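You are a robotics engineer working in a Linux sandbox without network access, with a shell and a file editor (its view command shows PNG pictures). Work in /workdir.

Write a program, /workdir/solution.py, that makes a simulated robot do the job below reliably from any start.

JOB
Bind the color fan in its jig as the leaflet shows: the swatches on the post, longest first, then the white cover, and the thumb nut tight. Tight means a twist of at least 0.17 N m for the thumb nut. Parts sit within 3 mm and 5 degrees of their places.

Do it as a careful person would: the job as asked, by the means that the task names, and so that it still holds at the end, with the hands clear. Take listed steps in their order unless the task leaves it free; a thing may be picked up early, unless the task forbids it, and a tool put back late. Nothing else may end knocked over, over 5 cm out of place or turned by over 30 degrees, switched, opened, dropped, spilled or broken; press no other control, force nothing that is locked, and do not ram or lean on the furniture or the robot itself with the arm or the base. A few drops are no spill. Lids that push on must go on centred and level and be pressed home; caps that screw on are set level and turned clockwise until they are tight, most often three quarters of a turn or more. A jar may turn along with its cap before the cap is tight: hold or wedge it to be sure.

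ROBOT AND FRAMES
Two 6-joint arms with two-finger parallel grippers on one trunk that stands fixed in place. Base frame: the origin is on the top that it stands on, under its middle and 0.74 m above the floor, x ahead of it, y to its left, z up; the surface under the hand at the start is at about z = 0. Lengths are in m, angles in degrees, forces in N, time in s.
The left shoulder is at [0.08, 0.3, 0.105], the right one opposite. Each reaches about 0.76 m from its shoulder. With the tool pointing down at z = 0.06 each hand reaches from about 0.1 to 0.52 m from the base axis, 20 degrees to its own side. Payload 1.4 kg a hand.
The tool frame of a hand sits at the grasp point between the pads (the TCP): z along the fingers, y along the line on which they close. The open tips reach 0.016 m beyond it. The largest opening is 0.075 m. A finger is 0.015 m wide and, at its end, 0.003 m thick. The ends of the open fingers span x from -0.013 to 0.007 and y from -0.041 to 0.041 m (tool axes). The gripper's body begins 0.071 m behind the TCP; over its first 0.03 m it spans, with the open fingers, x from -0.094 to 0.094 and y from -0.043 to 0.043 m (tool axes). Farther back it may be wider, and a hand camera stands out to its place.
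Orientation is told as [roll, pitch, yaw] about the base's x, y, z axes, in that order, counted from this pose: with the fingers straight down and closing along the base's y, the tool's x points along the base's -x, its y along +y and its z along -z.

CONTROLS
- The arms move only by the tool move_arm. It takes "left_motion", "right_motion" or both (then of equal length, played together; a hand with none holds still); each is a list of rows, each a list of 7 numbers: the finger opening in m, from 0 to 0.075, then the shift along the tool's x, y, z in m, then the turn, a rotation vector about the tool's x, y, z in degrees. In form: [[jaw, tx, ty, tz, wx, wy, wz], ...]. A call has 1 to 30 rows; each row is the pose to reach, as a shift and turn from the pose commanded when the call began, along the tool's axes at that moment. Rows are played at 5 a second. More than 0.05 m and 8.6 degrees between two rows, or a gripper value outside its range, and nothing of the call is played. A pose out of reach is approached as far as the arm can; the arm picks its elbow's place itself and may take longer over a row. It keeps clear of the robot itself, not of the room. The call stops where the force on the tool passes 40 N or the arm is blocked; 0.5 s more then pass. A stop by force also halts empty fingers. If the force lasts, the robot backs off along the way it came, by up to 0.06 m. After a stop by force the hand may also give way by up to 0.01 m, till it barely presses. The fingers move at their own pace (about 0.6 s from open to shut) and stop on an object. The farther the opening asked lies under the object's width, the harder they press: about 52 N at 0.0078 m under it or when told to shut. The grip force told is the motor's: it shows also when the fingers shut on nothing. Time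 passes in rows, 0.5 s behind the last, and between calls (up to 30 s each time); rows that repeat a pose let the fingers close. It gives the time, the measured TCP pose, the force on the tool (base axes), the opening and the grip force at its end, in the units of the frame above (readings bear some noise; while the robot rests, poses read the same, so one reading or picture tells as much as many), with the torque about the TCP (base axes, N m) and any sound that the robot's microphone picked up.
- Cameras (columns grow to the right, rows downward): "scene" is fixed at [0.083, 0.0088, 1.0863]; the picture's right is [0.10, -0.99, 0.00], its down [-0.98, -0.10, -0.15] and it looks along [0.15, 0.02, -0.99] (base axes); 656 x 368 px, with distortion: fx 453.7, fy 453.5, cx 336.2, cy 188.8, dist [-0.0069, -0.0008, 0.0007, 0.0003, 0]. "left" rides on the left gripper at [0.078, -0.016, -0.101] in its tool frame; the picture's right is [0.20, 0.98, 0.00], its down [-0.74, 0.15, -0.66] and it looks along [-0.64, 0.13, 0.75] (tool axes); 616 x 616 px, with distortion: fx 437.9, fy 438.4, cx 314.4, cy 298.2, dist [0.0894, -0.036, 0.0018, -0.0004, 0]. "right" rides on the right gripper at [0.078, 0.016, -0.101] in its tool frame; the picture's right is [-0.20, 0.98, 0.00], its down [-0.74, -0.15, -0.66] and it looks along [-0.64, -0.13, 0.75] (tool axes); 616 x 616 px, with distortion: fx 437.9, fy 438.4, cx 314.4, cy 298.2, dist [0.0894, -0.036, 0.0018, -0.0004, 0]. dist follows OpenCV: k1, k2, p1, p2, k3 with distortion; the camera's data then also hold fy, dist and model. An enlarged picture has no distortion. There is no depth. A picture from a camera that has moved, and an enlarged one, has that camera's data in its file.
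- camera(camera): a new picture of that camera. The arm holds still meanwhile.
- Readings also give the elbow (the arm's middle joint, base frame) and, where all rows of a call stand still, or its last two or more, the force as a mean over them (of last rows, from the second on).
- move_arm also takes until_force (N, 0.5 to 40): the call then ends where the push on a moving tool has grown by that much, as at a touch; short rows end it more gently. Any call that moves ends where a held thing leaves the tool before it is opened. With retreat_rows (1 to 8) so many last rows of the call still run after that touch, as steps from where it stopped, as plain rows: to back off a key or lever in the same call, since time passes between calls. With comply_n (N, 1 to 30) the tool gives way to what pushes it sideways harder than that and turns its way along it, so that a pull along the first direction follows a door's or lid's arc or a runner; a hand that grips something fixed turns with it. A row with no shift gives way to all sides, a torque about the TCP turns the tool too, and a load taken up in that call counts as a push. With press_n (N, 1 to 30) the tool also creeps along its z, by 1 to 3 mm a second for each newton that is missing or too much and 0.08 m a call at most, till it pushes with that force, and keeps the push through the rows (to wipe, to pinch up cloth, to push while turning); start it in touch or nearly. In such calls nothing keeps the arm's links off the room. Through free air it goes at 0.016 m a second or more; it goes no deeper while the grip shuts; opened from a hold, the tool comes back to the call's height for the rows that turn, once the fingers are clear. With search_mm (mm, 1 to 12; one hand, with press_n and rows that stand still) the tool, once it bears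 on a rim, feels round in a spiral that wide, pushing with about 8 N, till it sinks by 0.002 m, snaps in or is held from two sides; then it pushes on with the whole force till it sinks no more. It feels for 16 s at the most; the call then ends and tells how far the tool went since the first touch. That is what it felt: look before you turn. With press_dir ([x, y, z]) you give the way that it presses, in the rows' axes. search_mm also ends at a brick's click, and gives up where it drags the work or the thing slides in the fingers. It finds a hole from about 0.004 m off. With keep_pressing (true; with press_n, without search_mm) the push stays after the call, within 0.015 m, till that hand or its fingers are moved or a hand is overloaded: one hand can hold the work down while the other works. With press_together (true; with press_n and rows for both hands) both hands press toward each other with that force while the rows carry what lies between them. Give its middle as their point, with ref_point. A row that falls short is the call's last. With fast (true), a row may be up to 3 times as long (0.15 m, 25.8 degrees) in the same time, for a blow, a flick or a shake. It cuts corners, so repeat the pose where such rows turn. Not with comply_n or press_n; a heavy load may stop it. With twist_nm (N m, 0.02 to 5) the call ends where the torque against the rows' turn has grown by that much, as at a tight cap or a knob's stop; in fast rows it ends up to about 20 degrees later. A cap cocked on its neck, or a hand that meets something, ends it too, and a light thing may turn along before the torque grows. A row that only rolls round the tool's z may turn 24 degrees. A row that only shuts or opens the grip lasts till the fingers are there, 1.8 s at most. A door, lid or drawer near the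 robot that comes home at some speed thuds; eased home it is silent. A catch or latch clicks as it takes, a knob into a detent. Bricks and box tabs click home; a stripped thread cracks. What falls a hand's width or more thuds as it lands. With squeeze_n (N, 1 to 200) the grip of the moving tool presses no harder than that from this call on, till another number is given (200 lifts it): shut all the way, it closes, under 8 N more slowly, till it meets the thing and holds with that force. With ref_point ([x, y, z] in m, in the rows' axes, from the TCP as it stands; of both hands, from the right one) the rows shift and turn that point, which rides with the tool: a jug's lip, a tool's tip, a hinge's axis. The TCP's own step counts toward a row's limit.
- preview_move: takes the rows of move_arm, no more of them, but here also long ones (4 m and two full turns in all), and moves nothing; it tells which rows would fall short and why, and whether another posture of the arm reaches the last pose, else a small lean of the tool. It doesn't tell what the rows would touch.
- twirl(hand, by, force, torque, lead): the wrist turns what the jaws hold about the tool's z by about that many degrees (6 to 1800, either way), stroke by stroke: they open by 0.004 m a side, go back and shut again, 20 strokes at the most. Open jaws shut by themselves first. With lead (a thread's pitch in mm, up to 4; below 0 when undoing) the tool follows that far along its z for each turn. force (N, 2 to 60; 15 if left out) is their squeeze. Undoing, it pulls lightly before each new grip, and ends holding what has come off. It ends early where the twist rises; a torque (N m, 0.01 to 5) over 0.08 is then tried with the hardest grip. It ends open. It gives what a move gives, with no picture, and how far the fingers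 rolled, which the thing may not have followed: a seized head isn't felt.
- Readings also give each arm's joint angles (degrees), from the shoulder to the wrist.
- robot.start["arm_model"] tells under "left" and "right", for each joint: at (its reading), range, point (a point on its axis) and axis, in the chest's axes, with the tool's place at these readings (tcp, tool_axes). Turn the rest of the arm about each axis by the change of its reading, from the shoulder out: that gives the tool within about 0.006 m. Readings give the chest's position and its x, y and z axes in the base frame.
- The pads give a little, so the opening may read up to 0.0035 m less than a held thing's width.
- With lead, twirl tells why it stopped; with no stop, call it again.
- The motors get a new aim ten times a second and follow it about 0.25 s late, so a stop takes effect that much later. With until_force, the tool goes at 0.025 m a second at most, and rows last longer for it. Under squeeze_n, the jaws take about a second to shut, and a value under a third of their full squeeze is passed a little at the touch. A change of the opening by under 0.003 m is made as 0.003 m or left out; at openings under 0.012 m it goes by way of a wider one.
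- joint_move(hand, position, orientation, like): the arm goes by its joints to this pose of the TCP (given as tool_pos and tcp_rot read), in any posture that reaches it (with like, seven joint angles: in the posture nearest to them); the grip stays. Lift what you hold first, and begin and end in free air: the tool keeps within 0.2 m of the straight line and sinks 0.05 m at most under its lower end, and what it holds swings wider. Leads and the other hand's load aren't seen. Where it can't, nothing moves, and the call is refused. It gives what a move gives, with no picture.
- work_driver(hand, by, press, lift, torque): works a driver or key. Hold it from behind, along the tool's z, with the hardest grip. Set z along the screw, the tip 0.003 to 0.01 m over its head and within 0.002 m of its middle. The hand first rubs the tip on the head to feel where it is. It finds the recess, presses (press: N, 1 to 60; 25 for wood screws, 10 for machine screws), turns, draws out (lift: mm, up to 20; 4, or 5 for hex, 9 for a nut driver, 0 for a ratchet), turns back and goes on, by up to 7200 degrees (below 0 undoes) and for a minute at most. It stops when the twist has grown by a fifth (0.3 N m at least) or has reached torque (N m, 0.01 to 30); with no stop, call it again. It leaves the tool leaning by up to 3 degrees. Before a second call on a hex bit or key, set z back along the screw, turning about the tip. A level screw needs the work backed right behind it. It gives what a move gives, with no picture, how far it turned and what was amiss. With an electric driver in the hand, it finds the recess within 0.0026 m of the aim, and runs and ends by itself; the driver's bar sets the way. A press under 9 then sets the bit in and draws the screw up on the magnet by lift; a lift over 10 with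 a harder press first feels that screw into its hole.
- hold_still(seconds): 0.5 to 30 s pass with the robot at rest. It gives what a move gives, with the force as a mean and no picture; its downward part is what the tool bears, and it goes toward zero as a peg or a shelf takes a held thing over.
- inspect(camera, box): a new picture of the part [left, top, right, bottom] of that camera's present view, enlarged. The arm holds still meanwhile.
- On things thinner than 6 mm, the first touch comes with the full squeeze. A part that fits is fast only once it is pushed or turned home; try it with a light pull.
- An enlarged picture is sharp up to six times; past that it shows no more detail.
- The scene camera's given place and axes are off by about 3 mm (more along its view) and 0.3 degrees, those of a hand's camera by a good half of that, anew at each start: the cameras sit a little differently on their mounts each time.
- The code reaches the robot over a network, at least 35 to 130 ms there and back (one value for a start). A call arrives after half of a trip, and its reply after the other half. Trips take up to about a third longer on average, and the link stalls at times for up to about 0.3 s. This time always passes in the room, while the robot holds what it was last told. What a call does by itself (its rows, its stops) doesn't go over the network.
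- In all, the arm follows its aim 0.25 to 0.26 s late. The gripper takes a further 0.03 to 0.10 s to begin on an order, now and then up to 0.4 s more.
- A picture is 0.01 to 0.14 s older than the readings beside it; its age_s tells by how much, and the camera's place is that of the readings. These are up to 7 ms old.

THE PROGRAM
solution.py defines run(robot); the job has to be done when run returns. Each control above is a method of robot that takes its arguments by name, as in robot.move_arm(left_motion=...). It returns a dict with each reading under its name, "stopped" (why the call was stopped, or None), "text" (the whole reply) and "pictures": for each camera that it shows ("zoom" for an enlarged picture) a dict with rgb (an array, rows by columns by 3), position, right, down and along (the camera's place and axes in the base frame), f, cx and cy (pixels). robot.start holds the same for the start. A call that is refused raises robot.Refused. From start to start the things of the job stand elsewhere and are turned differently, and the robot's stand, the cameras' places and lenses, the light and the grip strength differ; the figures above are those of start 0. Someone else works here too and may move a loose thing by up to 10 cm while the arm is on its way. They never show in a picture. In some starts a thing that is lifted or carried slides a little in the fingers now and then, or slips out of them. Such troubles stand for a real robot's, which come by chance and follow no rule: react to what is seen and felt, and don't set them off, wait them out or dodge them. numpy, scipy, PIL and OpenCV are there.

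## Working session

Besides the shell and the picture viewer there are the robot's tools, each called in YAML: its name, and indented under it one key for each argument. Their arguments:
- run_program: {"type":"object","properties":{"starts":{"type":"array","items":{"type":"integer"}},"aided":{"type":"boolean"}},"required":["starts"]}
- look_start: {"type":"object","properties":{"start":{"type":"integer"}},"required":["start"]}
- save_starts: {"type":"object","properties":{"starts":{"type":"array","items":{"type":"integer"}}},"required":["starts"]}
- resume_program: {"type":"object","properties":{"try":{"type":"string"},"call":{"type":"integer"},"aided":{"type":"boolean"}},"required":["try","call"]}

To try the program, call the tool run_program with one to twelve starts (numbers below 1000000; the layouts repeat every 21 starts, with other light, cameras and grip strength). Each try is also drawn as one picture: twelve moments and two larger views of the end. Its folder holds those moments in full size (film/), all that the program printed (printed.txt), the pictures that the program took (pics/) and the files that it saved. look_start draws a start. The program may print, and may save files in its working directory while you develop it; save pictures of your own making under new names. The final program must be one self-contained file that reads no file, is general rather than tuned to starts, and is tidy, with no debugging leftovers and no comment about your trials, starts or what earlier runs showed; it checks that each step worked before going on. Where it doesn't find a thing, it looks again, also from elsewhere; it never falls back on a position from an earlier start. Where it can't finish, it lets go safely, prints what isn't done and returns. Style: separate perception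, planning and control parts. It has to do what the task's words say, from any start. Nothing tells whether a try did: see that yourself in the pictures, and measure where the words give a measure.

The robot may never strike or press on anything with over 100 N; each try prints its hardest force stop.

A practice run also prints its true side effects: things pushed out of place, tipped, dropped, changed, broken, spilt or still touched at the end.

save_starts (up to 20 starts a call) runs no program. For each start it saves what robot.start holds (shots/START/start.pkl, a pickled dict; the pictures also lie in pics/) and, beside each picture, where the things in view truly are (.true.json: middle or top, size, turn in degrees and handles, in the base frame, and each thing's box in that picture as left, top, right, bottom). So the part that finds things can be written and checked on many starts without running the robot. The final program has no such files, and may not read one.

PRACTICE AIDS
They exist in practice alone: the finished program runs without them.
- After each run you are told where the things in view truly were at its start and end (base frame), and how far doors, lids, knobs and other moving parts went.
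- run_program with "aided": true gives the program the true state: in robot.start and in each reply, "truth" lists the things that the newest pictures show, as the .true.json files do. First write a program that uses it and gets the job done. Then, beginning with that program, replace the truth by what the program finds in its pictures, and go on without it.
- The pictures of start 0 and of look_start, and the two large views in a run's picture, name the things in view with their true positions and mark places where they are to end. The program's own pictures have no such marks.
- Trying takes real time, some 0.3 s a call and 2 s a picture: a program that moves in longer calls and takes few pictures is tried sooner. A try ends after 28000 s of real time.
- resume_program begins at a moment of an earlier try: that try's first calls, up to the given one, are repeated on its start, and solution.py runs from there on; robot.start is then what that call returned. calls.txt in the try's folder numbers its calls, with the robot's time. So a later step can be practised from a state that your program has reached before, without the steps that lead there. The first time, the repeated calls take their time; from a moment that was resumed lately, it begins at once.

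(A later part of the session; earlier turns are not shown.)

```bash
cd /workdir; cat dev/p3b_map.py dev/p4_arm.py
```

```text
# --------------------------------------------------------------------------------------
# Perception: measuring things
# --------------------------------------------------------------------------------------

COARSE = (0.008, 0.005, 0.003, 0.002, 0.001, 0.001)
FINE = (0.003, 0.002, 0.001, 0.0007)


def tiles_of(picture):
    """Regions of the scene camera's picture that, enlarged, show the arms' reach at 0.8 px a millimetre."""
    size = np.array(picture.rgb.shape[1::-1])
    points = carry(inverse(picture.pose), box_corners((0.02, 0.75), (-0.75, 0.55), (0,)))
    pixels = np.clip(picture.pixels(points), 0, size)
    low, high = pixels.min(0), pixels.max(0)
    tile = size / np.clip(800 * points[:, 2].mean() / picture.focal[0], 1, 6)
    starts = [np.linspace(a, b - width, int(np.ceil((b - a) / width - 0.1))) if b - a > width else [max(0, b - width)]
              for a, b, width in zip(low, high, tile)]
    return [[int(u), int(v), int(u + tile[0]), int(v + tile[1])] for u, v in itertools.product(*starts)]


def measure_mount(picture, mount, gap):
    """The camera's true pose in the tool's frame, from an enlarged picture of the fingertips."""
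    fit = fit_outline(picture, fingertip_outline(gap), inverse(mount), spread(0.0015, 0.03, 0.03),
                      (0.004, 0.002, 0.001, 0.0005))
    return inverse(fit.pose) if agreement(fit) > 0.6 else mount


def measure_leaflet(pictures, tables):
    """The leaflet's pose from pictures of the scene camera; None if it is not seen."""
    guess = find_leaflet(TopView(pictures, tables, (0.3, 0, 0), 0.8, 0.005))
    if guess is None:
        return None
    fits = [(fit_outline(picture, leaflet_outline(table), inverse(picture.pose) @ guess,
                         spread((0.01, 0.02, 0.001), 0.2, 2), (0.03, 0.015, 0.008, 0.004)), picture)
            for picture, table in zip(pictures, tables)]
    fit, picture = min(fits, key=lambda pair: np.trace(pair[0].covariance[:2, :2]))
    pose = picture.pose @ fit.pose
    return flat((*pose[:2, 3], 0), yaw_of(pose))


def measure_part(picture, part, guess, covariance, reaches=FINE, hidden=None):
    """Fit a part near a guess. Both poses are in the map's frame."""
    outline = part_outline(part, picture.table_colour)
    fit = fit_outline(picture, outline, inverse(picture.pose) @ guess, covariance, reaches, hidden=hidden)
    return fit._replace(pose=picture.pose @ fit.pose)


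def is_plain(picture, part, fit):
    """Whether the picture bears out a fit: the sides, an end or the hole, and the colour."""
    colour = face_share(picture, part, inverse(picture.pose) @ fit.pose, picture.table_colour)
    if part is NUT:
        return agreement(fit) > 0.65 and colour > 0.6
    return agreement(fit, "side") > 0.55 and max(agreement(fit, "end"), agreement(fit, "hole")) > 0.5 and colour > 0.4


def has_moved(picture, before, after):
    """Whether two poses of a part differ in what a picture tells well: across the view, and in their turn."""
    across = np.cross(unit(before[:3, 3] - picture.pose[:3, 3]), (after - before)[:3, 3])
    return np.linalg.norm(across) > 0.0006 or gap_between(before, after)[1] > 1.5


def region_round(picture, point, size):
    """A square region of the picture round a point of the map."""
    limit = np.array(picture.rgb.shape[1::-1]) - size
    corner = np.clip(picture.pixels(carry(inverse(picture.pose), point)) - size / 2, 0, limit).astype(int)
    return [*corner.tolist(), *(corner + size).tolist()]


def measure_jig(picture, guess, covariance, stack, reaches=FINE, hidden=None):
    """Fit the jig near a guess; None if too little of it is seen there."""
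    bodies = [body_of(part) + part.seat * Z for part in stack]
    fits = []
    for along in (0, -0.003, 0.003, -0.006, 0.006):
        fits.append(fit_outline(picture, jig_outline, inverse(picture.pose) @ guess @ shift(along),
                                covariance, reaches, bodies, hidden))
        if agreement(fits[-1], "end", "pin") > 0.8:
            break
    fit = max(fits, key=lambda fit: agreement(fit, "end", "pin"))
    if agreement(fit) < 0.6 or sum(fit.found.values()) < 25:
        return None
    return fit._replace(pose=picture.pose @ fit.pose)


# --------------------------------------------------------------------------------------
# Perception: the map
# --------------------------------------------------------------------------------------

class Map:
    """Where the things were last seen."""

    def __init__(self):
        self.jig = self.leaflet = None
        self.loose = {}   # parts that are not on the post yet, with their poses
        self.rests = {}   # the poses in which swatches lay on the drying rests
        self.stack = []   # parts on the post

    def is_on_post(self, part, pose):
        """Whether a part in this pose has the post in its hole."""
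        x, y, z = carry(inverse(self.jig), pose[:3, 3])
        return np.hypot(x, y) < 0.006 and z < entry_of(part) and lean_of(pose) < 15

    def add_to_stack(self, part):
        self.stack.append(part)
        del self.loose[part]

    def hide_leaflet(self, picture):
        if self.leaflet is not None:
            picture.hide([carry(self.leaflet, leaflet_body())], 0.01)

    def read_overview(self, pictures):
        """Take in pictures of the scene camera; where they overlap, the earlier ones count."""
        tables = [np.median([picture.table_colour for picture in pictures], 0)] * len(pictures)
        if self.leaflet is None:
            self.leaflet = measure_leaflet(pictures, tables)
        for picture in pictures:
            self.hide_leaflet(picture)
        self.read_view(TopView(pictures, tables, (0.3, 0, 0.015), 0.8, 0.0015))

    def read_picture(self, picture):
        """Take in a picture of a hand's camera."""
        self.hide_leaflet(picture)
        eye, ray = picture.pose[:3, 3], picture.pose[:3, 2]
        centre = eye + ray * eye[2] / max(-ray[2], 0.7)
        self.read_view(TopView([picture], [picture.table_colour], (*centre[:2], 0.015), 0.3, 0.0015))

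    def read_view(self, view):
        if self.jig is None:
            self.jig = find_jig(view)
        for part in PARTS:
            if part in self.stack:
                continue
            score, pose = self.match(view, part)
            if score > 0.6:
                self.loose[part] = shift(z=(0 if part is NUT else RAIL_TOP) - pose[2, 3]) @ pose
                if part is not NUT:
                    self.rests.setdefault(part, self.loose[part])

    def match(self, view, part):
        """find_part; the search for the nut leaves out the swatches, whose colours are like brass."""
        if part is NUT:
            bound = [(swatch, self.jig) for swatch in self.stack if swatch.colour in ("orange", "yellow")]
            for swatch, pose in [*self.loose.items(), *bound]:
                if swatch is not NUT:
                    points, outward = rim_of(swatch)
                    view.ignore(carry(pose, points + 0.004 * outward))
        return find_part(view, part)

    def locate(self, picture, part):
        """Look for a part round its last place, lying at any height or leaning. Gives a Fit or None."""
        self.hide_leaflet(picture)
        last = self.loose[part]
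        centre = carry(last, (part.length / 2 - part.back, 0, 0))

        def guesses():
            yield last
            for height in (last[2, 3], 0.0, 0.014, 0.028, 0.042):
                view = TopView([picture], [picture.table_colour], (*centre[:2], height + part.height), 0.18, 0.0012)
                yield self.match(view, part)[1]

        fits = []
        for pose in guesses():
            if pose is not None:
                fit = measure_part(picture, part, pose, spread(0.008, 8, 4), COARSE)
                if is_plain(picture, part, fit):
                    fits.append(fit)
                    if agreement(fit) > 0.9 and agreement(fit, "hole") > 0.5:
                        break
        return max(fits, key=lambda fit: agreement(fit) - lean_of(fit.pose) / 200, default=None)

    def note_part(self, part, pose):
        """Keep a measured pose. Tells whether the part lies flat on the table or on a rest."""
        height = carry(pose, (part.length / 2 - part.back, 0, 0))[2]
        support = RAIL_TOP if height > RAIL_TOP / 2 and part is not NUT else 0.0
        lies_flat = lean_of(pose) < (12 if part is NUT else 4) and abs(height - support) < 0.007 \
            and not self.is_on_post(part, pose)
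        self.loose[part] = flat((*pose[:2, 3], support), yaw_of(pose)) if lies_flat else pose
        if lies_flat and support:
            self.rests[part] = self.loose[part]
        return lies_flat


# --------------------------------------------------------------------------------------
# Planning: the arm
# --------------------------------------------------------------------------------------

JOINTS = [0, 1, 3, 4, 5, 6]

# The robot keeps the axis of an arm's base out of these spheres round the hand: x, y, z, radius.
GUARD = np.array([(-0.020, 0, -0.055, 0.128), (0.060, 0, -0.040, 0.099)]
                 + [(x, y, z, 0.101) for x, z in ((-0.045, -0.07), (-0.04, -0.11)) for y in (-0.03, 0.03)]
                 + [(-0.010, y, -0.050, 0.096) for y in (-0.03, 0.03)])
SHOULDER_HEIGHT = 0.105
STRETCHED = 30  # with the elbow straighter than this, the joints' friction reads as a large force on the tool


class Arm:
    """Kinematics of one arm, and a running estimate of how it differs from its readings.

    `errors` holds six joint offsets (radians), two factors for the sag under the arm's own
    weight, and the shift of the arm's base against the frame in which the things are mapped.
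    """

    def __init__(self, model, chest):
        self.reference = np.radians(np.array(model["at"])[JOINTS])
        self.limits = np.radians(np.array(model["range"])[JOINTS])
        self.limits[2, 0] = np.radians(STRETCHED)
        self.points = np.array(model["point"])[JOINTS] + chest
        self.axes = unit(np.array(model["axis"])[JOINTS])
        self.tool = frame(Rotation.from_matrix(np.array(model["tool_axes"]).T).as_matrix(),
                          np.array(model["tcp"]) + chest)
        self.base = self.points[0] * [1, 1, 0]
        self.errors = np.r_[np.radians([0, -0.8, 0, -0.8, 0, 0, 0.1, 0.5]), 0, 0, 0]
        self.doubt = np.diag(np.r_[np.radians([1, 1, 1.2, 2, 2.5, 3, 0.05, 0.3]),
                                   0.007, 0.007, 0.002] ** 2)

    def chain(self, angles):
        """Tool poses, joint points and joint axes for rows of joint angles."""
        angles = np.atleast_2d(angles)
        pose = np.tile(np.eye(4), (len(angles), 1, 1))
        points, axes = np.zeros((2, len(angles), 6, 3))
        for j, (point, axis) in enumerate(zip(self.points, self.axes)):
            axes[:, j] = pose[:, :3, :3] @ axis
            points[:, j] = pose[:, :3, :3] @ point + pose[:, :3, 3]
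            joint = np.tile(np.eye(4), (len(angles), 1, 1))
            turned = np.outer(angles[:, j] - self.reference[j], axis)
            joint[:, :3, :3] = Rotation.from_rotvec(turned).as_matrix()
            joint[:, :3, 3] = point - joint[:, :3, :3] @ point
            pose = pose @ joint
        return pose @ self.tool, points, axes

    def bend(self, angles, errors):
        """By how much the links are turned further than the motors read."""
        tool, points, axes = self.chain(angles)
        gripper = tool[:, :3, 3] - 0.11 * tool[:, :3, 2]
        hand = [(4.4, points[:, 4]), (8.8, gripper)]
        links = [(11.8, points[:, 1:3].mean(1)), (9.8, points[:, 2:4].mean(1))]
        bend = np.tile(errors[:6], (len(tool), 1))
        for j, factor, weights in ((1, errors[6], links + hand), (3, errors[7], hand)):
            torque = sum(np.cross(at - points[:, j], -newtons * Z) for newtons, at in weights)
            bend[:, j] += factor * np.sum(torque * axes[:, j], 1)
        return bend

    def posture(self, angles, errors=None):
        """True tool poses and joint points for rows of motor angles."""
        errors = self.errors if errors is None else errors
        tool, points, _ = self.chain(np.atleast_2d(angles) + self.bend(angles, errors))
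        return shift(*errors[8:]) @ tool, points + errors[8:]

    def true_pose(self, angles, read, errors=None):
        return self.posture(angles, errors)[0][0] @ inverse(self.chain(angles)[0][0]) @ read

    def bodies(self, angles):
        """Convex bodies, in the map's frame, that cover the arm."""
        tool, points = self.posture(angles)
        cube = 0.042 * box_corners((-1, 1), (-1, 1), (-1, 1))
        links = [np.vstack([a + cube, b + cube]) for a, b in zip(points[0], points[0, 1:])]
        hand = [box_corners((-0.10, 0.012), (-0.07, 0.07), (-0.17, TIP)),
                box_corners((0, 0.105), (-0.035, 0.035), (-0.13, -0.09))]
        return links + [carry(tool[0], body) for body in hand]

    def solve(self, poses):
        """Motor angles for true tool poses, and the room to the nearest joint limit in degrees."""
        goals = shift(*-self.errors[8:]) @ np.array(poses).reshape(-1, 4, 4)
        angles = self.first_guess(goals)
        for _ in range(14):
            tool, points, axes = self.chain(angles)
            twist = Rotation.from_matrix(goals[:, :3, :3] @ tool[:, :3, :3].transpose(0, 2, 1))
            miss = np.c_[goals[:, :3, 3] - tool[:, :3, 3], 0.2 * twist.as_rotvec()]
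            rates = np.concatenate([np.cross(axes, tool[:, None, :3, 3] - points), 0.2 * axes], 2)
            step = np.linalg.solve(rates @ rates.transpose(0, 2, 1) + 1e-5 * np.eye(6),
                                   rates @ miss[..., None])[..., 0]
            angles += step * 0.5 / np.maximum(np.abs(step).max(1, keepdims=True), 0.5)
        angles[:, 5] = np.radians(wrap(np.degrees(angles[:, 5])))
        angles -= self.bend(angles, self.errors)
        room = np.degrees(np.minimum(angles - self.limits[:, 0], self.limits[:, 1] - angles).min(1))
        return angles, np.where(np.linalg.norm(miss, axis=1) < 3e-4, room, -90.0)

    def leeway(self, angles):
        """For rows of motor angles, how far the hand is from where the robot would stop it short of the base."""
        tools = self.chain(angles)[0]
        centres = GUARD[:, :3] @ tools[:, :3, :3].transpose(0, 2, 1) + tools[:, None, :3, 3] - self.base
        centres[..., 2] = np.maximum(centres[..., 2] - SHOULDER_HEIGHT, 0)
        return (np.linalg.norm(centres, axis=2) - GUARD[:, 3]).min(1)

    def first_guess(self, goals):
        wrist = goals[:, :3, 3] - 0.166 * goals[:, :3, 2] - self.base
        bearing = np.arctan2(wrist[:, 1], wrist[:, 0])
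        roll = np.arctan2(-goals[:, 1, 0], -goals[:, 0, 0]) - bearing
        angles = np.tile(np.radians([0.0, 20, 85, 65, 90, 0]), (len(goals), 1))
        angles[:, 0] = bearing * np.sign(self.axes[0, 2])
        angles[:, 5] = np.radians(wrap(np.degrees(roll))) * -np.sign(self.axes[0, 2])
        return angles

    def learn(self, angles, read, thing_in_tool, thing, covariance):
        """Refine `errors` from the sight of a thing whose pose is known within `covariance`."""
        def miss(errors):
            return to_step(inverse(thing) @ self.true_pose(angles, read, errors) @ thing_in_tool)

        now = miss(self.errors)
        slopes = np.array([miss(self.errors + 1e-5 * s) - now for s in np.eye(11)]).T / 1e-5
        total = slopes @ self.doubt @ slopes.T + covariance + spread(0.0012, 0.35, 0.35)
        if now @ np.linalg.solve(total, now) > 60:
            return
        gain = self.doubt @ slopes.T @ np.linalg.inv(total)
        self.errors = self.errors - gain @ now
        self.doubt = self.doubt - gain @ slopes @ self.doubt
```

```bash
cd /workdir; cat dev/p5_plan.py
```

```text
# --------------------------------------------------------------------------------------
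# Planning: grasps, places and routes
# --------------------------------------------------------------------------------------

Box = namedtuple("Box", "inverse half berth skin")  # berth: the gap that is liked round its rounded skin
Grasp = namedtuple("Grasp", "pose cost")            # the tool's pose in the part's frame
Plan = namedtuple("Plan", "side grasp spot")        # no spot: the part goes onto the post

FOLDED = np.radians([0.0, -12, 112, 78, 90, 0])
PARKED = FOLDED + np.radians([-90, 0, 0, 0, 0, 0])
SEARCH_POSTURES = [np.radians([bearing, -28, 105, 84, 90, roll]) for bearing in (45, 0, -45) for roll in (-90, 0, 90)]
OUTWARD = np.radians(-40)                           # beyond this bearing the room is unknown: swing folded
INWARD = np.radians(35)                             # beyond this one the folded arm nears the trunk
HOVER = 0.072                                       # the fingertips' height over the table, on the way
ABOVE_POST = POST_TOP + 0.012
LONGEST_STROKE = 180


def box(pose, xs, ys, zs, berth=0.003, skin=0.0):
    limits = np.array([xs, ys, zs], float)
    return Box(inverse(pose @ shift(*limits.mean(1))), np.ptp(limits, axis=1) / 2, berth, skin)


def part_box(part, pose):
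    return box(pose, (-part.back, part.length - part.back), (-part.width / 2, part.width / 2), (0, part.height))


def opening_for(part):
    return part.width + 0.016


def hand_spheres(gap):
    """Rows of x, y, z and radius, in the tool's frame, that fill the hand."""
    rows = [(x, y, -0.084, 0.027) for x in (-0.076, -0.044, -0.012) for y in (-0.03, 0, 0.03)]
    rows += [(-0.044, 0, z, 0.045) for z in (-0.12, -0.16)]
    rows += [(0.085, y, -0.109, 0.028) for y in (-0.016, 0.016)] + [(0.04, 0, -0.115, 0.025)]
    for z in (0.0145, 0.011, 0.006, 0.0, -0.008, -0.018, -0.03, -0.045, -0.06):
        x0, x1, thick = (np.interp(-z, -FINGER[:, 0], FINGER[:, k]) for k in (1, 2, 3))
        for x in np.linspace(x0 + thick / 2, x1 - thick / 2, 4):
            rows += [(x, side * (gap + thick) / 2, z, thick / 2) for side in (-1, 1)]
    return np.array(rows)


def grasp_pose(x, heading, pitch, roll, depth):
    """The tool with its fingertips at x of the part, the lowest of them `depth` under it.

    With no heading the camera is on the side of the hole; pitch lowers the camera.
    """
    rotation = turn(Z, heading) @ turn(Y, -pitch) @ turn(X, roll) @ FINGERS_DOWN
    lowest = carry(rotation, box_corners(FINGER[0, 1:3], (0,), (0,)))[:, 2].min()
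    return shift(x, 0, -depth - lowest) @ rotation @ shift(z=-TIP)


def grasps_of(part, for_post, shallow=False):
    """Ways to hold a part. Those for the post keep the hole in view and the hand nearly upright.

    Shallow ones do not reach under the part. The cover needs them: its seat is just under the post's step.
    """
    if part is NUT:
        leans = [(0, 0)] if for_post else itertools.product((-25, 0, 15, 30, 40, 45), (-14, 0, 14))
        return [Grasp(grasp_pose(0, heading, pitch, roll, -part.foot), abs(pitch) / 20 + abs(roll) / 10)
                for pitch, roll in leans for heading in range(0, 360, 10)]
    pitches = np.arange(-20, 41, 10) if for_post else (-40, -35, *range(-30, 41, 10))
    places = np.arange(0 if for_post else -0.010, 0.056, 0.005)
    depths = (0.0,) if shallow or (for_post and part is COVER) else (0.0025, 0.0)
    grasps = []
    for heading, pitch, roll, x, depth in itertools.product(
            (0, 180), pitches, (0,) if for_post else (-14, 0, 14), places, depths):
        if depth or not roll:
            cost = (pitch / 25) ** 2 + abs(roll) / 5 + abs(x - (0.035 if heading else 0.015)) / 0.04
            grasps.append(Grasp(grasp_pose(x, heading, pitch, roll, depth), cost + (not depth)))
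    return grasps


NUT_GRASP = grasp_pose(0, 0, 0, 0, -NUT.foot)


def depth_of(part, grasp):
    """How far the fingertips reach under a part that is held in this pose."""
    tips = box_corners(FINGER[0, 1:3], (-part.width / 2, part.width / 2), (TIP,))
    return -carry(grasp, tips)[:, 2].min()


def letting_go(part, grasp):
    """The tool's pose over a part's place with the fingertips just clear of what lies below."""
    return shift(z=max(0.0, depth_of(part, grasp) + 0.0005)) @ grasp


def raised(angles, degrees):
    """Joint angles with the whole arm tipped up at the shoulder."""
    return angles - np.radians([0, degrees, 0, 0, 0, 0])


def distances(points, obstacle):
    """Signed distances from points to a box."""
    beyond = np.abs(carry(obstacle.inverse, points)) - obstacle.half
    return np.linalg.norm(np.maximum(beyond, 0), axis=-1) + np.minimum(beyond.max(-1), 0) - obstacle.skin


class Planner:
    """Chooses grasps and routes that keep the arms off the things on the map."""

    def __init__(self, world, arms):
        self.world, self.arms = world, arms
        self.failures = []  # parts with the plans that did not work out

    def obstacles(self, side, without=None):
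        world, origin = self.world, np.eye(4)
        boxes = [box(origin, (-2, 2), (-2, 2), (-1, 0)), box(origin, (-0.06, 0.06), (-0.06, 0.06), (0, 1))]
        for name, arm in self.arms.items():
            radius, top = (0.05, SHOULDER_HEIGHT) if name == side else (0.125, 0.4)
            boxes.append(box(shift(*arm.base), (0, 0), (0, 0), (0, top), skin=radius))
        if world.leaflet is not None:
            board = world.leaflet @ turn(Y, np.degrees(np.arctan2(*LEAFLET_TOP)))
            half = LEAFLET_WIDTH / 2
            boxes.append(box(board, (0, 0.1), (-half, half), (0, np.hypot(*LEAFLET_TOP)), 0.025))
        if world.jig is not None:
            rim = POCKET_Y + 0.007
            boxes += [box(world.jig, PLATE_X, (-PLATE_Y, PLATE_Y), (0, PLATE_TOP)),
                      box(world.jig, np.add(POCKET_X, (-0.007, 0.007)), (-rim, rim), (0, SWATCHES[0].seat))]
            boxes += [box(world.jig @ shift(*at), (-radius, radius), (-radius, radius), (0, top))
                      for at, radius, top in [(0 * Z, POST_RADIUS, POST_TOP)]
                      + [(pin, PIN_RADIUS, PIN_TOP) for pin in PINS]]
            boxes += [part_box(part, world.jig @ shift(z=part.seat)) for part in world.stack]
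        for part, pose in world.rests.items():
            for x in part.length / 2 - part.back + np.array([-RAIL_OFFSET, RAIL_OFFSET]):
                boxes.append(box(pose, (x - RAIL_WIDTH / 2, x + RAIL_WIDTH / 2), (-0.036, 0.036), (-RAIL_TOP, 0)))
        return boxes + [part_box(part, pose) for part, pose in world.loose.items() if part is not without]

    def clearances(self, side, angles, spheres, boxes):
        """The gap between the arm and each box, for each row of joint angles."""
        tools, joints = self.arms[side].posture(angles)
        shares = np.linspace(0, 1, 5)[:, None]
        forearm = joints[:, None, 2] * (1 - shares) + joints[:, None, 3] * shares
        hand = spheres[:, :3] @ tools[:, :3, :3].transpose(0, 2, 1) + tools[:, None, :3, 3]
        centres = np.concatenate([hand, forearm, joints[:, 4:5]], 1)
        radii = np.r_[spheres[:, 3], np.full(6, 0.05)]
        return np.array([(distances(centres, obstacle) - radii).min(1) for obstacle in boxes]).T

    def costs(self, side, part, tools, rise=0.015):
        """How awkward it is to work at each tool pose and to rise from it; infinite where it can't be."""
        arm = self.arms[side]
        angles, room = arm.solve(tools)
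        room = np.minimum(room, arm.solve(shift(z=rise) @ tools)[1])
        costs = np.full(len(tools), np.inf)
        leeway = arm.leeway(angles)
        reached = (room > 3.5) & (leeway > 0.003)
        if reached.any():
            boxes = self.obstacles(side, part)
            spheres = np.vstack([hand_spheres(part.width), hand_spheres(opening_for(part))])
            gaps = self.clearances(side, angles[reached], spheres, boxes)
            berths = np.array([obstacle.berth for obstacle in boxes])
            elbow = np.degrees(angles[reached, 2])
            strains = [3 - room[reached] / 4, 200 * (0.018 - leeway[reached]), (48 - elbow) / 3, (elbow - 132) / 4]
            total = 250 * np.clip(berths - gaps, 0, None).sum(1) + np.clip(strains, 0, None).sum(0)
            costs[reached] = np.where(gaps.min(1) > -0.001, total, np.inf)
        return costs

    def costs_at_post(self, side, part, grasps):
        costs = np.array([grasp.cost for grasp in grasps])
        if part is NUT:
            first, angle = self.nut_stroke(side)
            nut = self.world.loose[NUT]
            if self.world.is_on_post(NUT, nut):
                start = self.world.jig @ turn(Z, first) @ NUT_GRASP
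                costs = costs + [gap_between(start, nut @ grasp.pose)[1] / 10 for grasp in grasps]
            return costs + (LONGEST_STROKE / angle if angle >= 60 else np.inf)
        seats = np.array([self.world.jig @ shift(z=part.seat) @ letting_go(part, g.pose) for g in grasps])
        return costs + self.costs(side, part, seats, ABOVE_POST - part.seat)

    def distrust(self, side, part, grasps):
        """Further costs for grasps that are like those that have failed."""
        poses = np.array([grasp.pose for grasp in grasps])
        costs = np.zeros(len(poses))
        for failed_part, plan in self.failures:
            if failed_part is part and plan.side == side:
                unlike = (poses - plan.grasp.pose) / (0.4, 0.4, 0.4, 0.02)
                costs += np.exp(-0.5 * np.sum(unlike ** 2, (1, 2)))
        return costs

    def choose(self, part):
        """The best way to bring a part to the post: at once, or by way of a spot on the table."""
        pose = self.world.loose[part]
        grasps = grasps_of(part, True, self.world.is_on_post(part, pose))
        at_post = {side: self.costs_at_post(side, part, grasps) + self.distrust(side, part, grasps)
                   for side in self.arms}
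        cost, side, grasp = self.cheapest(part, pose, grasps, at_post)
        plans = [(cost, Plan(side, grasp, None))] if np.isfinite(cost) else []
        if plans and (cost < 7 or self.world.is_on_post(part, pose)):
            return plans[0][1]
        fetches = grasps_of(part, False)
        tools = pose @ np.array([grasp.pose for grasp in fetches])
        at_start = {side: self.costs(side, part, tools) + self.distrust(side, part, fetches)
                    + [grasp.cost for grasp in fetches] for side in self.arms}
        for spot in self.free_spots(part):
            onward = self.cheapest(part, spot, grasps, at_post)[0]
            if np.isfinite(onward):
                cost, side, grasp = self.cheapest(part, spot, fetches, at_start, setting_down=True)
                if np.isfinite(cost):
                    plans.append((cost + onward + 3 * gap_between(pose, spot)[0], Plan(side, grasp, spot)))
                    if len(plans) >= 12:
                        break
        return min(plans, key=lambda plan: plan[0])[1] if plans else None

    def cost_of_taking(self, part, plan):
        return self.costs(plan.side, part, [self.world.loose[part] @ plan.grasp.pose])[0]

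    def cheapest(self, part, pose, grasps, other_costs, setting_down=False):
        """The hand and grasp with the least cost at `pose` and at the other end of the way."""
        best = (np.inf, None, None)
        for side, others in other_costs.items():
            usable = [i for i in np.argsort(others)[:120] if np.isfinite(others[i])]
            if usable:
                tools = [letting_go(part, grasps[i].pose) if setting_down else grasps[i].pose for i in usable]
                costs = others[usable] + self.costs(side, part, pose @ np.array(tools))
                if costs.min() < best[0]:
                    best = (costs.min(), side, grasps[usable[costs.argmin()]])
        return best

    def free_spots(self, part):
        """Poses on the bare table between the things, those near the jig and in line with it first."""
        world = self.world
        known = [arm.base for arm in self.arms.values()] + [world.jig[:3, 3]]
        known += [pose[:3, 3] for pose in world.rests.values()]
        if world.leaflet is not None:
            known += list(carry(world.leaflet, leaflet_body()))
        hull = cv2.convexHull(np.array(known, np.float32)[:, :2].copy())
        boxes = [obstacle for side in self.arms for obstacle in self.obstacles(side, part)[1:]]
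        rim = rim_of(part, 0.012)[0]
        yaws = yaw_of(world.loose[part] if part is NUT else world.jig) + np.arange(-90, 91, 30)
        spots = np.array([flat((x, y, 0), yaw) for x in np.arange(0.14, 0.6, 0.03)
                          for y in np.arange(-0.6, 0.6, 0.03) for yaw in yaws])
        outlines = rim @ spots[:, :3, :3].transpose(0, 2, 1) + spots[:, None, :3, 3] + 0.002 * Z
        free = np.min([distances(outlines, obstacle).min(1) for obstacle in boxes], 0) > 0.025
        spots = [spot for spot, outline in zip(spots[free], outlines[free])
                 if all(cv2.pointPolygonTest(hull, point[:2].tolist(), False) > 0 for point in outline[::3])]
        return sorted(spots, key=lambda spot: gap_between(spot, world.jig)[0] + gap_between(spot, world.jig)[1] / 900)

    def suits_post(self, side, part, held):
        """Whether a part can go onto the post as it now lies in the fingers."""
        grasp = inverse(held)
        if part is NUT:
            return lean_of(grasp @ FINGERS_DOWN) < 12
        return depth_of(part, grasp) < 0.009 and np.isfinite(self.costs_at_post(side, part, [Grasp(grasp, 0)])[0])

    def spot_for(self, side, part, held, near):
        """The free spot nearest to a pose on which a hand can set down what it holds; None if there is none."""
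        spots = sorted(self.free_spots(part), key=lambda spot: gap_between(spot, near)[0])
        costs = self.costs(side, part, np.array(spots) @ letting_go(part, inverse(held))) if spots else []
        return next((spot for spot, cost in zip(spots, costs) if cost < 2), None)

    def jig_view(self, side):
        """Joint angles from which a hand's camera has the post and an end of the jig in view."""
        grasps = grasps_of(COVER, True)
        grasp = grasps[self.costs_at_post(side, COVER, grasps).argmin()]
        return self.hover(side, self.world.jig @ shift(z=POST_TOP) @ grasp.pose, HOVER + 0.02)

    def nut_stroke(self, side):
        """The longest clockwise stroke of a hand at the nut on the post: its first heading and its angle."""
        headings = np.arange(360, 0, -10)
        tools = np.array([self.world.jig @ flat(NUT.seat * Z, heading) @ NUT_GRASP for heading in headings])
        free = np.tile(self.costs(side, NUT, tools, ABOVE_POST - NUT.seat) < 1.5, 2)
        counts = [np.argmin(free[first:]) for first in range(len(headings))]
        angle = 10 * (max(counts) - 1)
        spare = max(0, angle - LONGEST_STROKE)
        return headings[np.argmax(counts)] - spare / 2, angle - spare

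    def is_roomy(self, side, angles, spheres):
        return self.clearances(side, angles, spheres, self.obstacles(side)).min() > 0.03

    def hover(self, side, tool, height=HOVER):
        """Joint angles over a tool pose; what is out of reach straight up is made up by the shoulder."""
        arm = self.arms[side]
        rise = max(height - carry(tool, TIP * Z)[2], 0.01)
        shares = np.linspace(1, 0, 6)
        angles, room = arm.solve([shift(z=share * rise) @ tool for share in shares])
        room = np.minimum(room, (np.degrees(angles[:, 2]) - STRETCHED) / 6)
        best = np.argmax(np.minimum(room, 2) + 1e-3 * shares)
        angles[best, 1] -= (1 - shares[best]) * rise / np.hypot(*(tool[:2, 3] - arm.base[:2]))
        return angles[best]

    def route(self, side, start, goal, spheres, without=None):
        """Joint angles to pass through on the shortest clear way by higher postures. None if there is none."""
        boxes = self.obstacles(side, without)
        needed = np.minimum(self.clearances(side, [start, goal], spheres, boxes).min(0) - 0.002, 0.02)
        stops = [start, goal] + [raised(end, degrees) for end in (start, goal) for degrees in (5, 12, 25)]
        first_folded = len(stops)
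        stops += [raised(np.r_[bearing, FOLDED[1:5], end[5]], degrees) for end in (start, goal)
                  for bearing in (end[0], np.clip(end[0], OUTWARD, INWARD)) for degrees in (0, 20)]
        lengths = np.abs(np.array(stops)[:, None] - stops).max(2)

        def is_clear(a, b):
            bearings = stops[a][0], stops[b][0]
            unmapped = self.world.jig is None or min(bearings) < OUTWARD
            if unmapped and np.ptp(bearings) > 0.01 and min(a, b) < first_folded:
                return False
            path = np.linspace(stops[a], stops[b], int(lengths[a, b] / 0.03) + 2)
            return (self.clearances(side, path, spheres, boxes) > needed).all()

        queue, reached = [(0, 0, [0])], set()
        while queue:
            _, length, way = heapq.heappop(queue)
            if way[-1] not in reached and (way == [0] or is_clear(*way[-2:])):
                if way[-1] == 1:
                    return [stops[i] for i in way[1:]]
                reached.add(way[-1])
                for i, further in enumerate(length + lengths[way[-1]] + 0.1):
                    heapq.heappush(queue, (further + lengths[i, 1], further, way + [i]))
        return None
```

```bash
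cd /workdir; cat dev/p6_hand.py; cat dev/trace.py dev/v.py dev/ed.py dev/dbg.py
```

```text
# --------------------------------------------------------------------------------------
# Control: one hand
# --------------------------------------------------------------------------------------

PUSH = 0.009  # a command this much deeper makes the soft arm push with about 5 N


class Trouble(Exception):
    """A step did not work out."""


class Hand:
    """Moves one hand in the frame of the map and takes its pictures."""

    def __init__(self, robot, side, readings):
        self.robot, self.side, self.readings = robot, side, readings
        self.arm = Arm(robot.start["arm_model"][side], np.array(robot.start["chest position"]))
        self.mount = inverse(self.read) @ Picture(robot.start["pictures"][side]).pose
        self.aim = self.read    # the pose last commanded
        self.lead = 0.0         # by how much that lay above the tool, when last in free air
        self.jaw = WIDE_OPEN
        self.part = None        # the part between the fingers
        self.held = None        # its pose in the tool's frame
        self.free_twists = []   # the twists read while the nut ran freely
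        self.calibrated = False

    def reading(self, name):
        return self.readings[f"{self.side}_{name}"]

    @property
    def read(self):
        """The tool's pose as the motors tell it."""
        rotation = Rotation.from_euler("xyz", self.reading("tcp_rot"), degrees=True)
        return frame(rotation.as_matrix(), self.reading("tool_pos")) @ FINGERS_DOWN

    @property
    def angles(self):
        return np.radians(np.array(self.reading("joint angles"))[JOINTS])

    @property
    def pose(self):
        """The best estimate of the tool's true pose."""
        return self.arm.true_pose(self.angles, self.read)

    @property
    def gap(self):
        return self.reading("finger_gap")

    @property
    def twist(self):
        """The torque against a clockwise turn, friction included."""
        return self.reading("wrist_torque")[2]

    def is_at(self, angles):
        return np.abs(self.angles - angles).max() < np.radians(6)

    def holds(self, part):
        return self.jaw == 0 and abs(self.gap - part.width) < 0.005

    def height_over(self, jig):
        """How high the held part is in the frame of the jig."""
        return (inverse(jig) @ self.pose @ self.held)[2, 3]

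    def spheres(self):
        """Spheres that fill the hand and what it holds."""
        if self.part is None:
            return hand_spheres(self.jaw)
        points = carry(self.held, body_of(self.part))
        return np.vstack([hand_spheres(self.gap), np.c_[points, np.full(len(points), 0.002)]])

    def play(self, poses, **options):
        """Command one pose of the motors' tool after the other. Tells whether a twist has ended that."""
        for first in range(0, len(poses), 30):
            chunk = poses[first:first + 30]
            steps = [to_step(inverse(self.aim) @ pose) for pose in chunk]
            rows = [[self.jaw, *step[:3].tolist(), *np.degrees(step[3:]).tolist()] for step in steps]
            try:
                reply = self.robot.move_arm(**{f"{self.side}_motion": rows}, **options)
            except self.robot.Refused as refusal:
                raise Trouble(f"a move was refused ({refusal})") from refusal
            self.readings.update({name: value for name, value in reply.items() if name != "pictures"})
            self.aim = self.read if reply["stopped"] or "out of reach" in reply["text"] else chunk[-1]
            if reply["stopped"] and "twist_nm" in options and "torque grew" in reply["stopped"]:
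                return True
            if reply["stopped"]:
                raise Trouble(reply["stopped"])
        return False

    def line_to(self, aim, pace):
        way, angle = gap_between(self.aim, aim)
        count = int(max(way / pace, angle / min(6.0, 400 * pace))) + 1
        return [blend(self.aim, aim, (i + 1) / count) for i in range(count)]

    def step_to(self, goal):
        """The step of the motors' tool that takes the true tool to `goal`."""
        angles, room = self.arm.solve([self.pose, goal])
        if room.min() < -60:
            return inverse(self.pose) @ goal
        here, there = self.arm.chain(angles)[0]
        return inverse(here) @ there

    def glide(self, goal, pace=0.008):
        """Go straight to a true pose, taking off any push that the hand still gives."""
        self.play(self.line_to(self.read @ self.step_to(goal), pace))

    def nudge(self, goal, pace=0.003):
        """From free air, go a little further to a true pose, keeping the lead that the joints' friction needs."""
        self.lead = (self.aim - self.read)[2, 3]
        self.play(self.line_to(self.aim @ self.step_to(goal), pace))

    def aim_anew(self, goal):
        """The command for a true pose, when the last nudge has been held up on its way down."""
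        return shift(z=self.lead - (self.aim - self.read)[2, 3]) @ self.aim @ self.step_to(goal)

    def dab(self, goal, lift):
        """Take the push off what holds the hand up, and come down anew toward a true pose."""
        aim = self.aim_anew(goal)
        self.play([shift(z=lift) @ self.aim] + [shift(z=share * lift) @ aim for share in np.linspace(1, 0, 6)])

    def wriggle(self, goal, radius):
        """Push toward a true pose and stroke to and fro across it, so that a hole finds its way over an edge."""
        aim = self.aim_anew(goal)
        stroke = radius * np.array([0.7, 1, 0.3, -0.7, -1, -0.3])
        self.play([shift(*way * direction) @ aim for direction in circle(1.0, 3) for way in stroke] + [aim])

    def arc(self, degrees, pace):
        """Commands that turn the held nut clockwise about its upright axis, beginning with the present one."""
        centre = shift(*(self.pose @ self.held)[:3, 3])
        goals = [centre @ turn(Z, -angle) @ inverse(centre) @ self.pose
                 for angle in np.linspace(0, degrees, int(degrees / pace) + 2)]
        poses = self.arm.chain(self.arm.solve(goals)[0])[0]
        return list(self.aim @ inverse(poses[0]) @ poses)

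    def come_back(self, path):
        """Let go of the nut and turn back over it along the commands that it has been turned by."""
        self.set_jaw(opening_for(NUT))
        back = [shift(z=PUSH) @ aim for aim in path[::-2] + path[:1]]
        self.play(back + [blend(back[-1], path[0], 0.5), path[0]], fast=True)

    def screw(self, degrees, twist):
        """One stroke: push on the held nut and turn it, let go, and come back. Tells whether it met the twist."""
        path = self.arc(degrees, 7.5)
        self.play([shift(z=-share * PUSH) @ path[0] for share in (0.5, 1)])
        met = self.play([shift(z=-PUSH) @ aim for aim in path[1:]], twist_nm=twist)
        if met:
            done = np.argmin([gap_between(aim, self.aim)[1] for aim in path])
            path = [shift(z=PUSH / 3) @ aim for aim in path[:done + 1]]
        else:
            self.free_twists.append(self.twist)
            self.play([path[-1]])
        self.come_back(path)
        return met

    def strain(self, degrees, twist):
        """A stroke in small steps, up to this twist beyond the friction. Gives the twist that was reached."""
        friction = max(0.08, np.median(self.free_twists)) if len(self.free_twists) > 2 else 0.12
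        path, reached = self.arc(degrees, 4), [0.0]
        for aim in path[1:]:
            self.play([shift(z=-PUSH / 2) @ aim] * 3)
            reached.append(self.twist - friction)
            if reached[-1] > twist or reached[-1] < max(reached) - 0.12:  # or the fingers slip
                break
        self.come_back(path[:len(reached)])
        return max(reached)

    def swing(self, route, pace=0.03):
        """Move through rows of joint angles."""
        path = []
        for start, end in zip([self.angles, *route], route):
            poses = self.arm.chain(np.linspace(start, end, 9))[0]
            way, angle = np.max([gap_between(a, b) for a, b in zip(poses, poses[1:])], 0) * 8
            count = int(max(way / pace, angle / 6.5)) + 1
            path += list(self.arm.chain(np.linspace(start, end, count + 1)[1:])[0])
        self.aim = self.read
        offset = inverse(self.arm.chain(self.angles)[0][0]) @ self.read
        self.play([pose @ offset for pose in path])
        self.aim = self.read

    def set_jaw(self, opening):
        self.jaw = float(opening)
        if opening:
            self.part = None
        self.play([self.aim] * 3)

    def calibrate_mount(self):
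        """Find from the sight of the fingertips where the camera truly sits."""
        reply = self.robot.inspect(camera=self.side, box=[150, 110, 480, 440])
        self.mount = measure_mount(Picture(reply["pictures"]["zoom"]), self.mount, self.gap)

    def learn(self, fit, pose, doubt=0):
        """Refine the arm's model from a fit of a thing whose true pose is known within `doubt`."""
        self.arm.learn(self.angles, self.read, inverse(self.pose) @ fit.pose, pose, fit.covariance + doubt)

    def look(self, region=None):
        """A picture, or an enlarged region of one, placed in the map and with the hand marked as hidden."""
        if region is None:
            picture = Picture(self.robot.camera(camera=self.side)["pictures"][self.side])
        else:
            picture = Picture(self.robot.inspect(camera=self.side, box=region)["pictures"]["zoom"])
        picture.pose = self.pose @ self.mount
        picture.hidden = picture.covered_by([carry(inverse(self.mount), body)
                                             for body in gripper_bodies(self.gap)], 0.0015)
        return picture




# ---- debugging hooks
import time,traceback
PICS=[]
def _wrap(cls,name,show):
    f=getattr(cls,name) if cls else globals()[name]
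    def g(*a,**k):
        try: r=f(*a,**k)
        except Trouble as e: print('   !',name,e); raise
        t=show(r,*a,**k)
        if t is not None: print(t)
        return r
    if cls: setattr(cls,name,g)
    else: globals()[name]=g
def _fs(f): return '%.2f '%agreement(f)+' '.join('%s %d/%d'%(k[:2],f.found[k],f.expected[k]) for k in f.found)
def _pl(p): return '(%.0f %.0f %.1f y%.1f l%.1f)'%(*p[:3,3]*1e3,yaw_of(p),lean_of(p))
def _gd(g): R=g.pose; return 'x%.0f h%.0f p%.0f r%.0f d%.1f'%(carry(R,TIP*Z)[0]*1e3,np.degrees(np.arctan2(R[0,1],R[1,1])),-np.degrees(np.arcsin(R[2,0])),np.degrees(np.arcsin(R[2,1])),depth_of(SWATCHES[0],R)*1e3)
def _look(p,h,region=None):
    p.n=len(PICS); p.call=h.robot.n
    PICS.append(dict(call=h.robot.n,side=h.side,pose=p.pose,focal=p.focal,centre=p.centre,dist=p.dist,mount=h.mount,gap=h.gap,part=h.part and h.part.name,held=h.held,region=region,fits=[],read=h.read,aim=h.aim,stack=len(JOB[0].world.stack)))
    cv2.imwrite('p%d.png'%p.n,p.rgb[...,::-1].astype(np.uint8),[cv2.IMWRITE_PNG_COMPRESSION,1])
def _fit(kind):
    def show(f,p,*a,**k):
        if hasattr(p,'n') and f is not None: PICS[p.n]['fits'].append((a[0].name if kind=='part' else 'jig',f.pose))
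        p.last=getattr(p,'last',{}); p.last[kind]=f; LAST[kind]=(getattr(p,'n',-1),f)
    return show
LAST={}; JOB=[]
def _lf(kind): n,f=LAST[kind]; return 'p%d '%n+(_fs(f) if f is not None else 'none')
_wrap(Hand,'look',_look); _wrap(None,'measure_part',_fit('part')); _wrap(None,'measure_jig',_fit('jig'))
_wrap(Planner,'choose',lambda r,s,part:'#%d PLAN %s %s'%(JOB[0].robot.n,part.name,r and '%s %s %s'%(r.side,_gd(r.grasp),'' if r.spot is None else _pl(r.spot))))
_wrap(Map,'read_overview',lambda r,w,p:'overview %d pics jig %s leaflet %s '%(len(p),w.jig is not None and _pl(w.jig),w.leaflet is not None and _pl(w.leaflet))+' '.join(k.colour+_pl(v) for k,v in w.loose.items()))
_wrap(Map,'locate',lambda r,w,p,part:' locate p%d %s'%(p.n,r and _pl(r.pose)+' '+_fs(r)))
_wrap(Job,'calibrate',lambda r,j,h:' calibrated %s %s %s'%(h.side,_lf('jig'),st(inverse(j.world.jig)@LAST['jig'][1].pose)))
_wrap(Job,'follow',lambda r,j,h,part,pose:' follow %s tips %s %s'%(_pl(r),(carry(inverse(r)@h.pose,TIP*Z)*1e3).round(1),_lf('part')))
def _on(j,h,jig): return '%s lag %s'%(st(inverse(jig)@h.pose@h.held),((h.read-h.aim)[:3,3]*1e3).round(1))
def _vj(r,j,h,jig):
    LAST['J']=r; return ' #%d post %s held %s jig %s | %s | %s'%(j.robot.n,_on(j,h,r),(h.held[:3,3]*1e3).round(1),((inverse(j.world.jig)@r)[:3,3]*1e3).round(1),_lf('part'),_lf('jig'))
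_wrap(Job,'view_jig',_vj)
_wrap(Hand,'wriggle',lambda r,h,g,rad:' #%d wriggled %s'%(h.robot.n,_on(0,h,LAST['J'])))
_wrap(Hand,'dab',lambda r,h,g,l:' #%d dabbed %s'%(h.robot.n,_on(0,h,LAST['J'])))
_wrap(Hand,'nudge',lambda r,h,g,p=0:' #%d nudged %s'%(h.robot.n,_on(0,h,LAST['J'])) if h.part and h.height_over(LAST['J'])<0.048 else None)
_wrap(Job,'check_hold',lambda r,j,h,p,anew=False:' held %s depth %.1f %s'%(st(h.held)[:21],depth_of(h.part,inverse(h.held))*1e3,_lf('part')) if anew or LAST['part'][0]!=p.n else None)
_wrap(Job,'is_seated',lambda r,j,h,part,jig:' SEATED %s %s %s %s t=%.0f'%(r,part.name,st(inverse(LAST['jig'][1].pose@shift(z=part.seat))@LAST['part'][1].pose) if LAST['jig'][1] else 'nojig',_lf('part'),h.readings['clock']))
_wrap(Hand,'screw',lambda r,h,d,t:' #%d screw %d met %s free %s'%(h.robot.n,d,r,h.free_twists[-1:]))
_wrap(Hand,'strain',lambda r,h,d,t:' #%d STRAIN %.2f free %s'%(h.robot.n,r,h.free_twists))
_wrap(Job,'grip',lambda r,j,h,part,pose,g:' gripped z %.1f'%(h.height_over(LAST['J'])*1e3) if part is NUT and 'J' in LAST else None)
_init=Job.__init__
def _init2(s,robot): _init(s,robot); JOB.append(s)
Job.__init__=_init2
_run=run
def _state(j): return dict(world=dict(jig=j.world.jig,leaflet=j.world.leaflet,loose={k.name:v for k,v in j.world.loose.items()},rests={k.name:v for k,v in j.world.rests.items()},stack=[k.name for k in j.world.stack]),hands={k:dict(errors=h.arm.errors,doubt=h.arm.doubt,mount=h.mount,jaw=h.jaw,cal=h.calibrated,part=h.part and h.part.name,held=h.held) for k,h in j.hands.items()})
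def _restore(j,s):
    N={p.name:p for p in PARTS}; w=s['world']; W=j.world; W.jig,W.leaflet=w['jig'],w['leaflet']; W.loose={N[k]:v for k,v in w['loose'].items()}; W.rests={N[k]:v for k,v in w['rests'].items()}; W.stack=[N[k] for k in w['stack']]
    for k,d in s['hands'].items(): h=j.hands[k]; h.arm.errors,h.arm.doubt,h.mount,h.jaw,h.calibrated,h.part,h.held=d['errors'],d['doubt'],d['mount'],d['jaw'],d['cal'],d['part'] and N[d['part']],d['held']
STATES={}
_try=Job.try_part
def _try2(j,part): STATES[j.robot.n]=_state(j); pickle.dump(STATES,open('states.pkl','wb')); pickle.dump(PICS,open('pics.pkl','wb')); return _try(j,part)
_tt=Job.tighten
def _tt2(j,h,jig): STATES[j.robot.n]=dict(_state(j),jig=jig,aim=h.aim,side=h.side); print('TIGHTEN at',j.robot.n,_on(j,h,jig)); return _tt(j,h,jig)
Job.tighten=_tt2
Job.try_part=_try2
def run(robot):
    out=sys.stdout; sys.stdout=open('log.txt','w',buffering=1); t0=time.time()
    try: _run(Spy(robot))
    except BaseException: traceback.print_exc(file=sys.stdout)
    finally:
        pickle.dump(PICS,open('pics.pkl','wb')); pickle.dump(STATES,open('states.pkl','wb')); print('real time %.0f'%(time.time()-t0)); sys.stdout=out
        print(''.join(l[:200] for l in open('log.txt').readlines()[-3:]))
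def resume_job(robot,folder,start,call):
    S=pickle.load(open(f'/workdir/shots/{start}/start.pkl','rb')); now={k:v for k,v in robot.start.items() if k not in('pictures','arm_model')}
    R=Spy(robot); R.start=S; j=Job(R); s=pickle.load(open(f'/workdir/runs/{folder}/states.pkl','rb'))[call]; _restore(j,s)
    for h in j.hands.values(): h.readings.update(now); h.aim=h.read
    if 'left_tool_pos' not in now: h.readings.update(R.hold_still(seconds=0.5))
    for h in j.hands.values(): h.aim=h.read
    if 'aim' in s: j.hands[s['side']].aim=s['aim']
    return j,s
# usage: v.py run n n n ...  (draws logged fits); suffix r = raw
for f in('p1_common','p1b_shapes','p2_fit','p3_outline','p3b_map','dbg'): exec(open(f'/workdir/dev/{f}.py').read())
import glob
PN={p.name:p for p in PARTS}
def rundir(a): return sorted(glob.glob('/workdir/runs/'+a+'*'))[-1]
_C={}
def pics(run):
    if run not in _C: _C[run]=pickle.load(open(run+'/pics.pkl','rb'))
    return _C[run]
def load(run,n):
    e=pics(run)[n]; p=Picture.__new__(Picture); p.rgb=cv2.imread(f'{run}/p{n}.png')[...,::-1].astype(np.float32); p.pose=e['pose']; p.focal=e['focal']; p.centre=e['centre']; p.dist=e['dist']; p.hidden=np.zeros(p.rgb.shape[:2],np.uint8)
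    p.hidden=p.covered_by([carry(inverse(e['mount']),b) for b in gripper_bodies(e['gap'])],0.0015); p.table=e.get('table'); return p,e
if __name__=='__main__':
    run=rundir(sys.argv[1]); ims=[]
    for a in sys.argv[2:]:
        n=int(a.strip('r')); p,e=load(run,n); im=p.rgb[...,::-1].astype(np.uint8).copy()
        if 'r' not in a:
            im=draw(p,np.eye(4),lambda e,r:[]); hid=p.hidden
            for name,pose in dict(e['fits']).items():
                rel=inverse(p.pose)@pose
                if name=='jig': im=draw(p,rel,jig_outline,im=im,col=(255,255,0),hidden=hid)
                else:
                    im=draw(p,rel,part_outline(PN[name],p.table_colour),im=im)
                    if e['part']: hid=p.covered_by([carry(rel,body_of(PN[name]))],0.001)
        cv2.putText(im,'p%d'%n,(5,20),0,0.7,(0,255,255),2); ims.append(im)
    sheet(ims,3 if len(ims)!=4 else 2)
def sub(f,a,b,n=1):
    f='/workdir/dev/'+f+'.py'; s=open(f).read(); assert a in s,(f,a); open(f,'w').write(s.replace(a,b) if n==0 else s.replace(a,b,n))
def cut(f,a,b,new):
    f='/workdir/dev/'+f+'.py'; s=open(f).read(); i=s.index(a); j=s.index(b,i) if b else len(s); open(f,'w').write(s[:i]+new+s[j:])
import pickle,sys,os
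def draw(pic,pose,outline,reach=0.001,hidden=None,im=None,col=(0,255,0)):
    hidden=pic.hidden if hidden is None else hidden
    if im is None:
        im=pic.rgb[...,::-1].clip(0,255).astype(np.uint8).copy()
        cs,_=cv2.findContours(hidden,cv2.RETR_LIST,cv2.CHAIN_APPROX_NONE); cv2.drawContours(im,cs,-1,(255,0,255),1)
    for e in outline(inverse(pose)[:3,3],reach):
        if not len(e.points): continue
        t=trace_edges(pic,pose,e,reach,hidden)
        if t is None: continue
        P,px,n,f=t; uv=pic.pixels(carry(pose,P)); m=np.abs(((uv-px)*n).sum(1))
        for a,ok,mm in zip(uv,f,m):
            cv2.circle(im,(int(a[0]*16),int(a[1]*16)),20,col if ok and mm<1.2 else (0,0,255),-1,cv2.LINE_AA,4)
    return im
def tool_read(r,h):
    return frame(Rotation.from_euler('xyz',r[h+'_tcp_rot'],degrees=True).as_matrix(),r[h+'_tool_pos'])@FINGERS_DOWN
def sheet(ims,cols,f='/workdir/m.png',width=1850):
    h=max(i.shape[0] for i in ims);w=max(i.shape[1] for i in ims)
    W=np.zeros((h*((len(ims)+cols-1)//cols),w*cols,3),np.uint8)
    for k,i in enumerate(ims): W[(k//cols)*h:(k//cols)*h+i.shape[0],(k%cols)*w:(k%cols)*w+i.shape[1]]=i
    if W.shape[1]>width: W=cv2.resize(W,None,fx=width/W.shape[1],fy=width/W.shape[1],interpolation=cv2.INTER_AREA)
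    cv2.imwrite(f,W)
def st(pose):
    s=to_step(pose); return '[%6.2f %6.2f %6.2f | %5.2f %5.2f %5.2f]'%(*(s[:3]*1e3),*np.degrees(s[3:]))
np.set_printoptions(precision=4,suppress=True,linewidth=200)
class Spy:
    def __init__(s,robot,f='calls.log'): s.r=robot; s.start=robot.start; s.Refused=robot.Refused; s.f=open(f,'w',buffering=1); s.n=0
    def __getattr__(s,name):
        def call(**kw):
            s.n+=1; t0=__import__('time').time(); r=getattr(s.r,name)(**kw); print('%4.1f'%(__import__('time').time()-t0),end=' ',file=s.f)
            side='left' if ('left_motion' in kw or kw.get('hand')=='left') else 'right'
            if side+'_tool_pos' in r and name!='preview_move':
                m=kw.get(side+'_motion'); o={k:v for k,v in kw.items() if 'motion' not in k}
                a='' if m is None else '%dx jaw %.0f %s %s'%(len(m),m[-1][0]*1e3,(np.array(m[-1][1:4])*1e3).round(1).tolist(),np.round(m[-1][4:],1).tolist())
                print(s.n,'%.1f'%r['clock'],name,side[0],a,o or '','->',(np.array(r[side+'_tool_pos'])*1e3).round(1).tolist(),r[side+'_tcp_rot'],'F',r[side+'_force'],'T',r[side+'_wrist_torque'],'q',[r[side+'_joint angles'][i] for i in(0,1,3,4,5,6)],'%.1f'%(r[side+'_finger_gap']*1e3),r[side+'_grasp_force'],r['stopped'] or '',
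                      ' | '.join(l for l in r['text'].split('\n') if not l.startswith(('clock','left_','right_','chest','left joints','right joints','stopped'))),file=s.f)
            else: print(s.n,name,kw if name!='preview_move' else r['text'],file=s.f)
            return r
        return call
```

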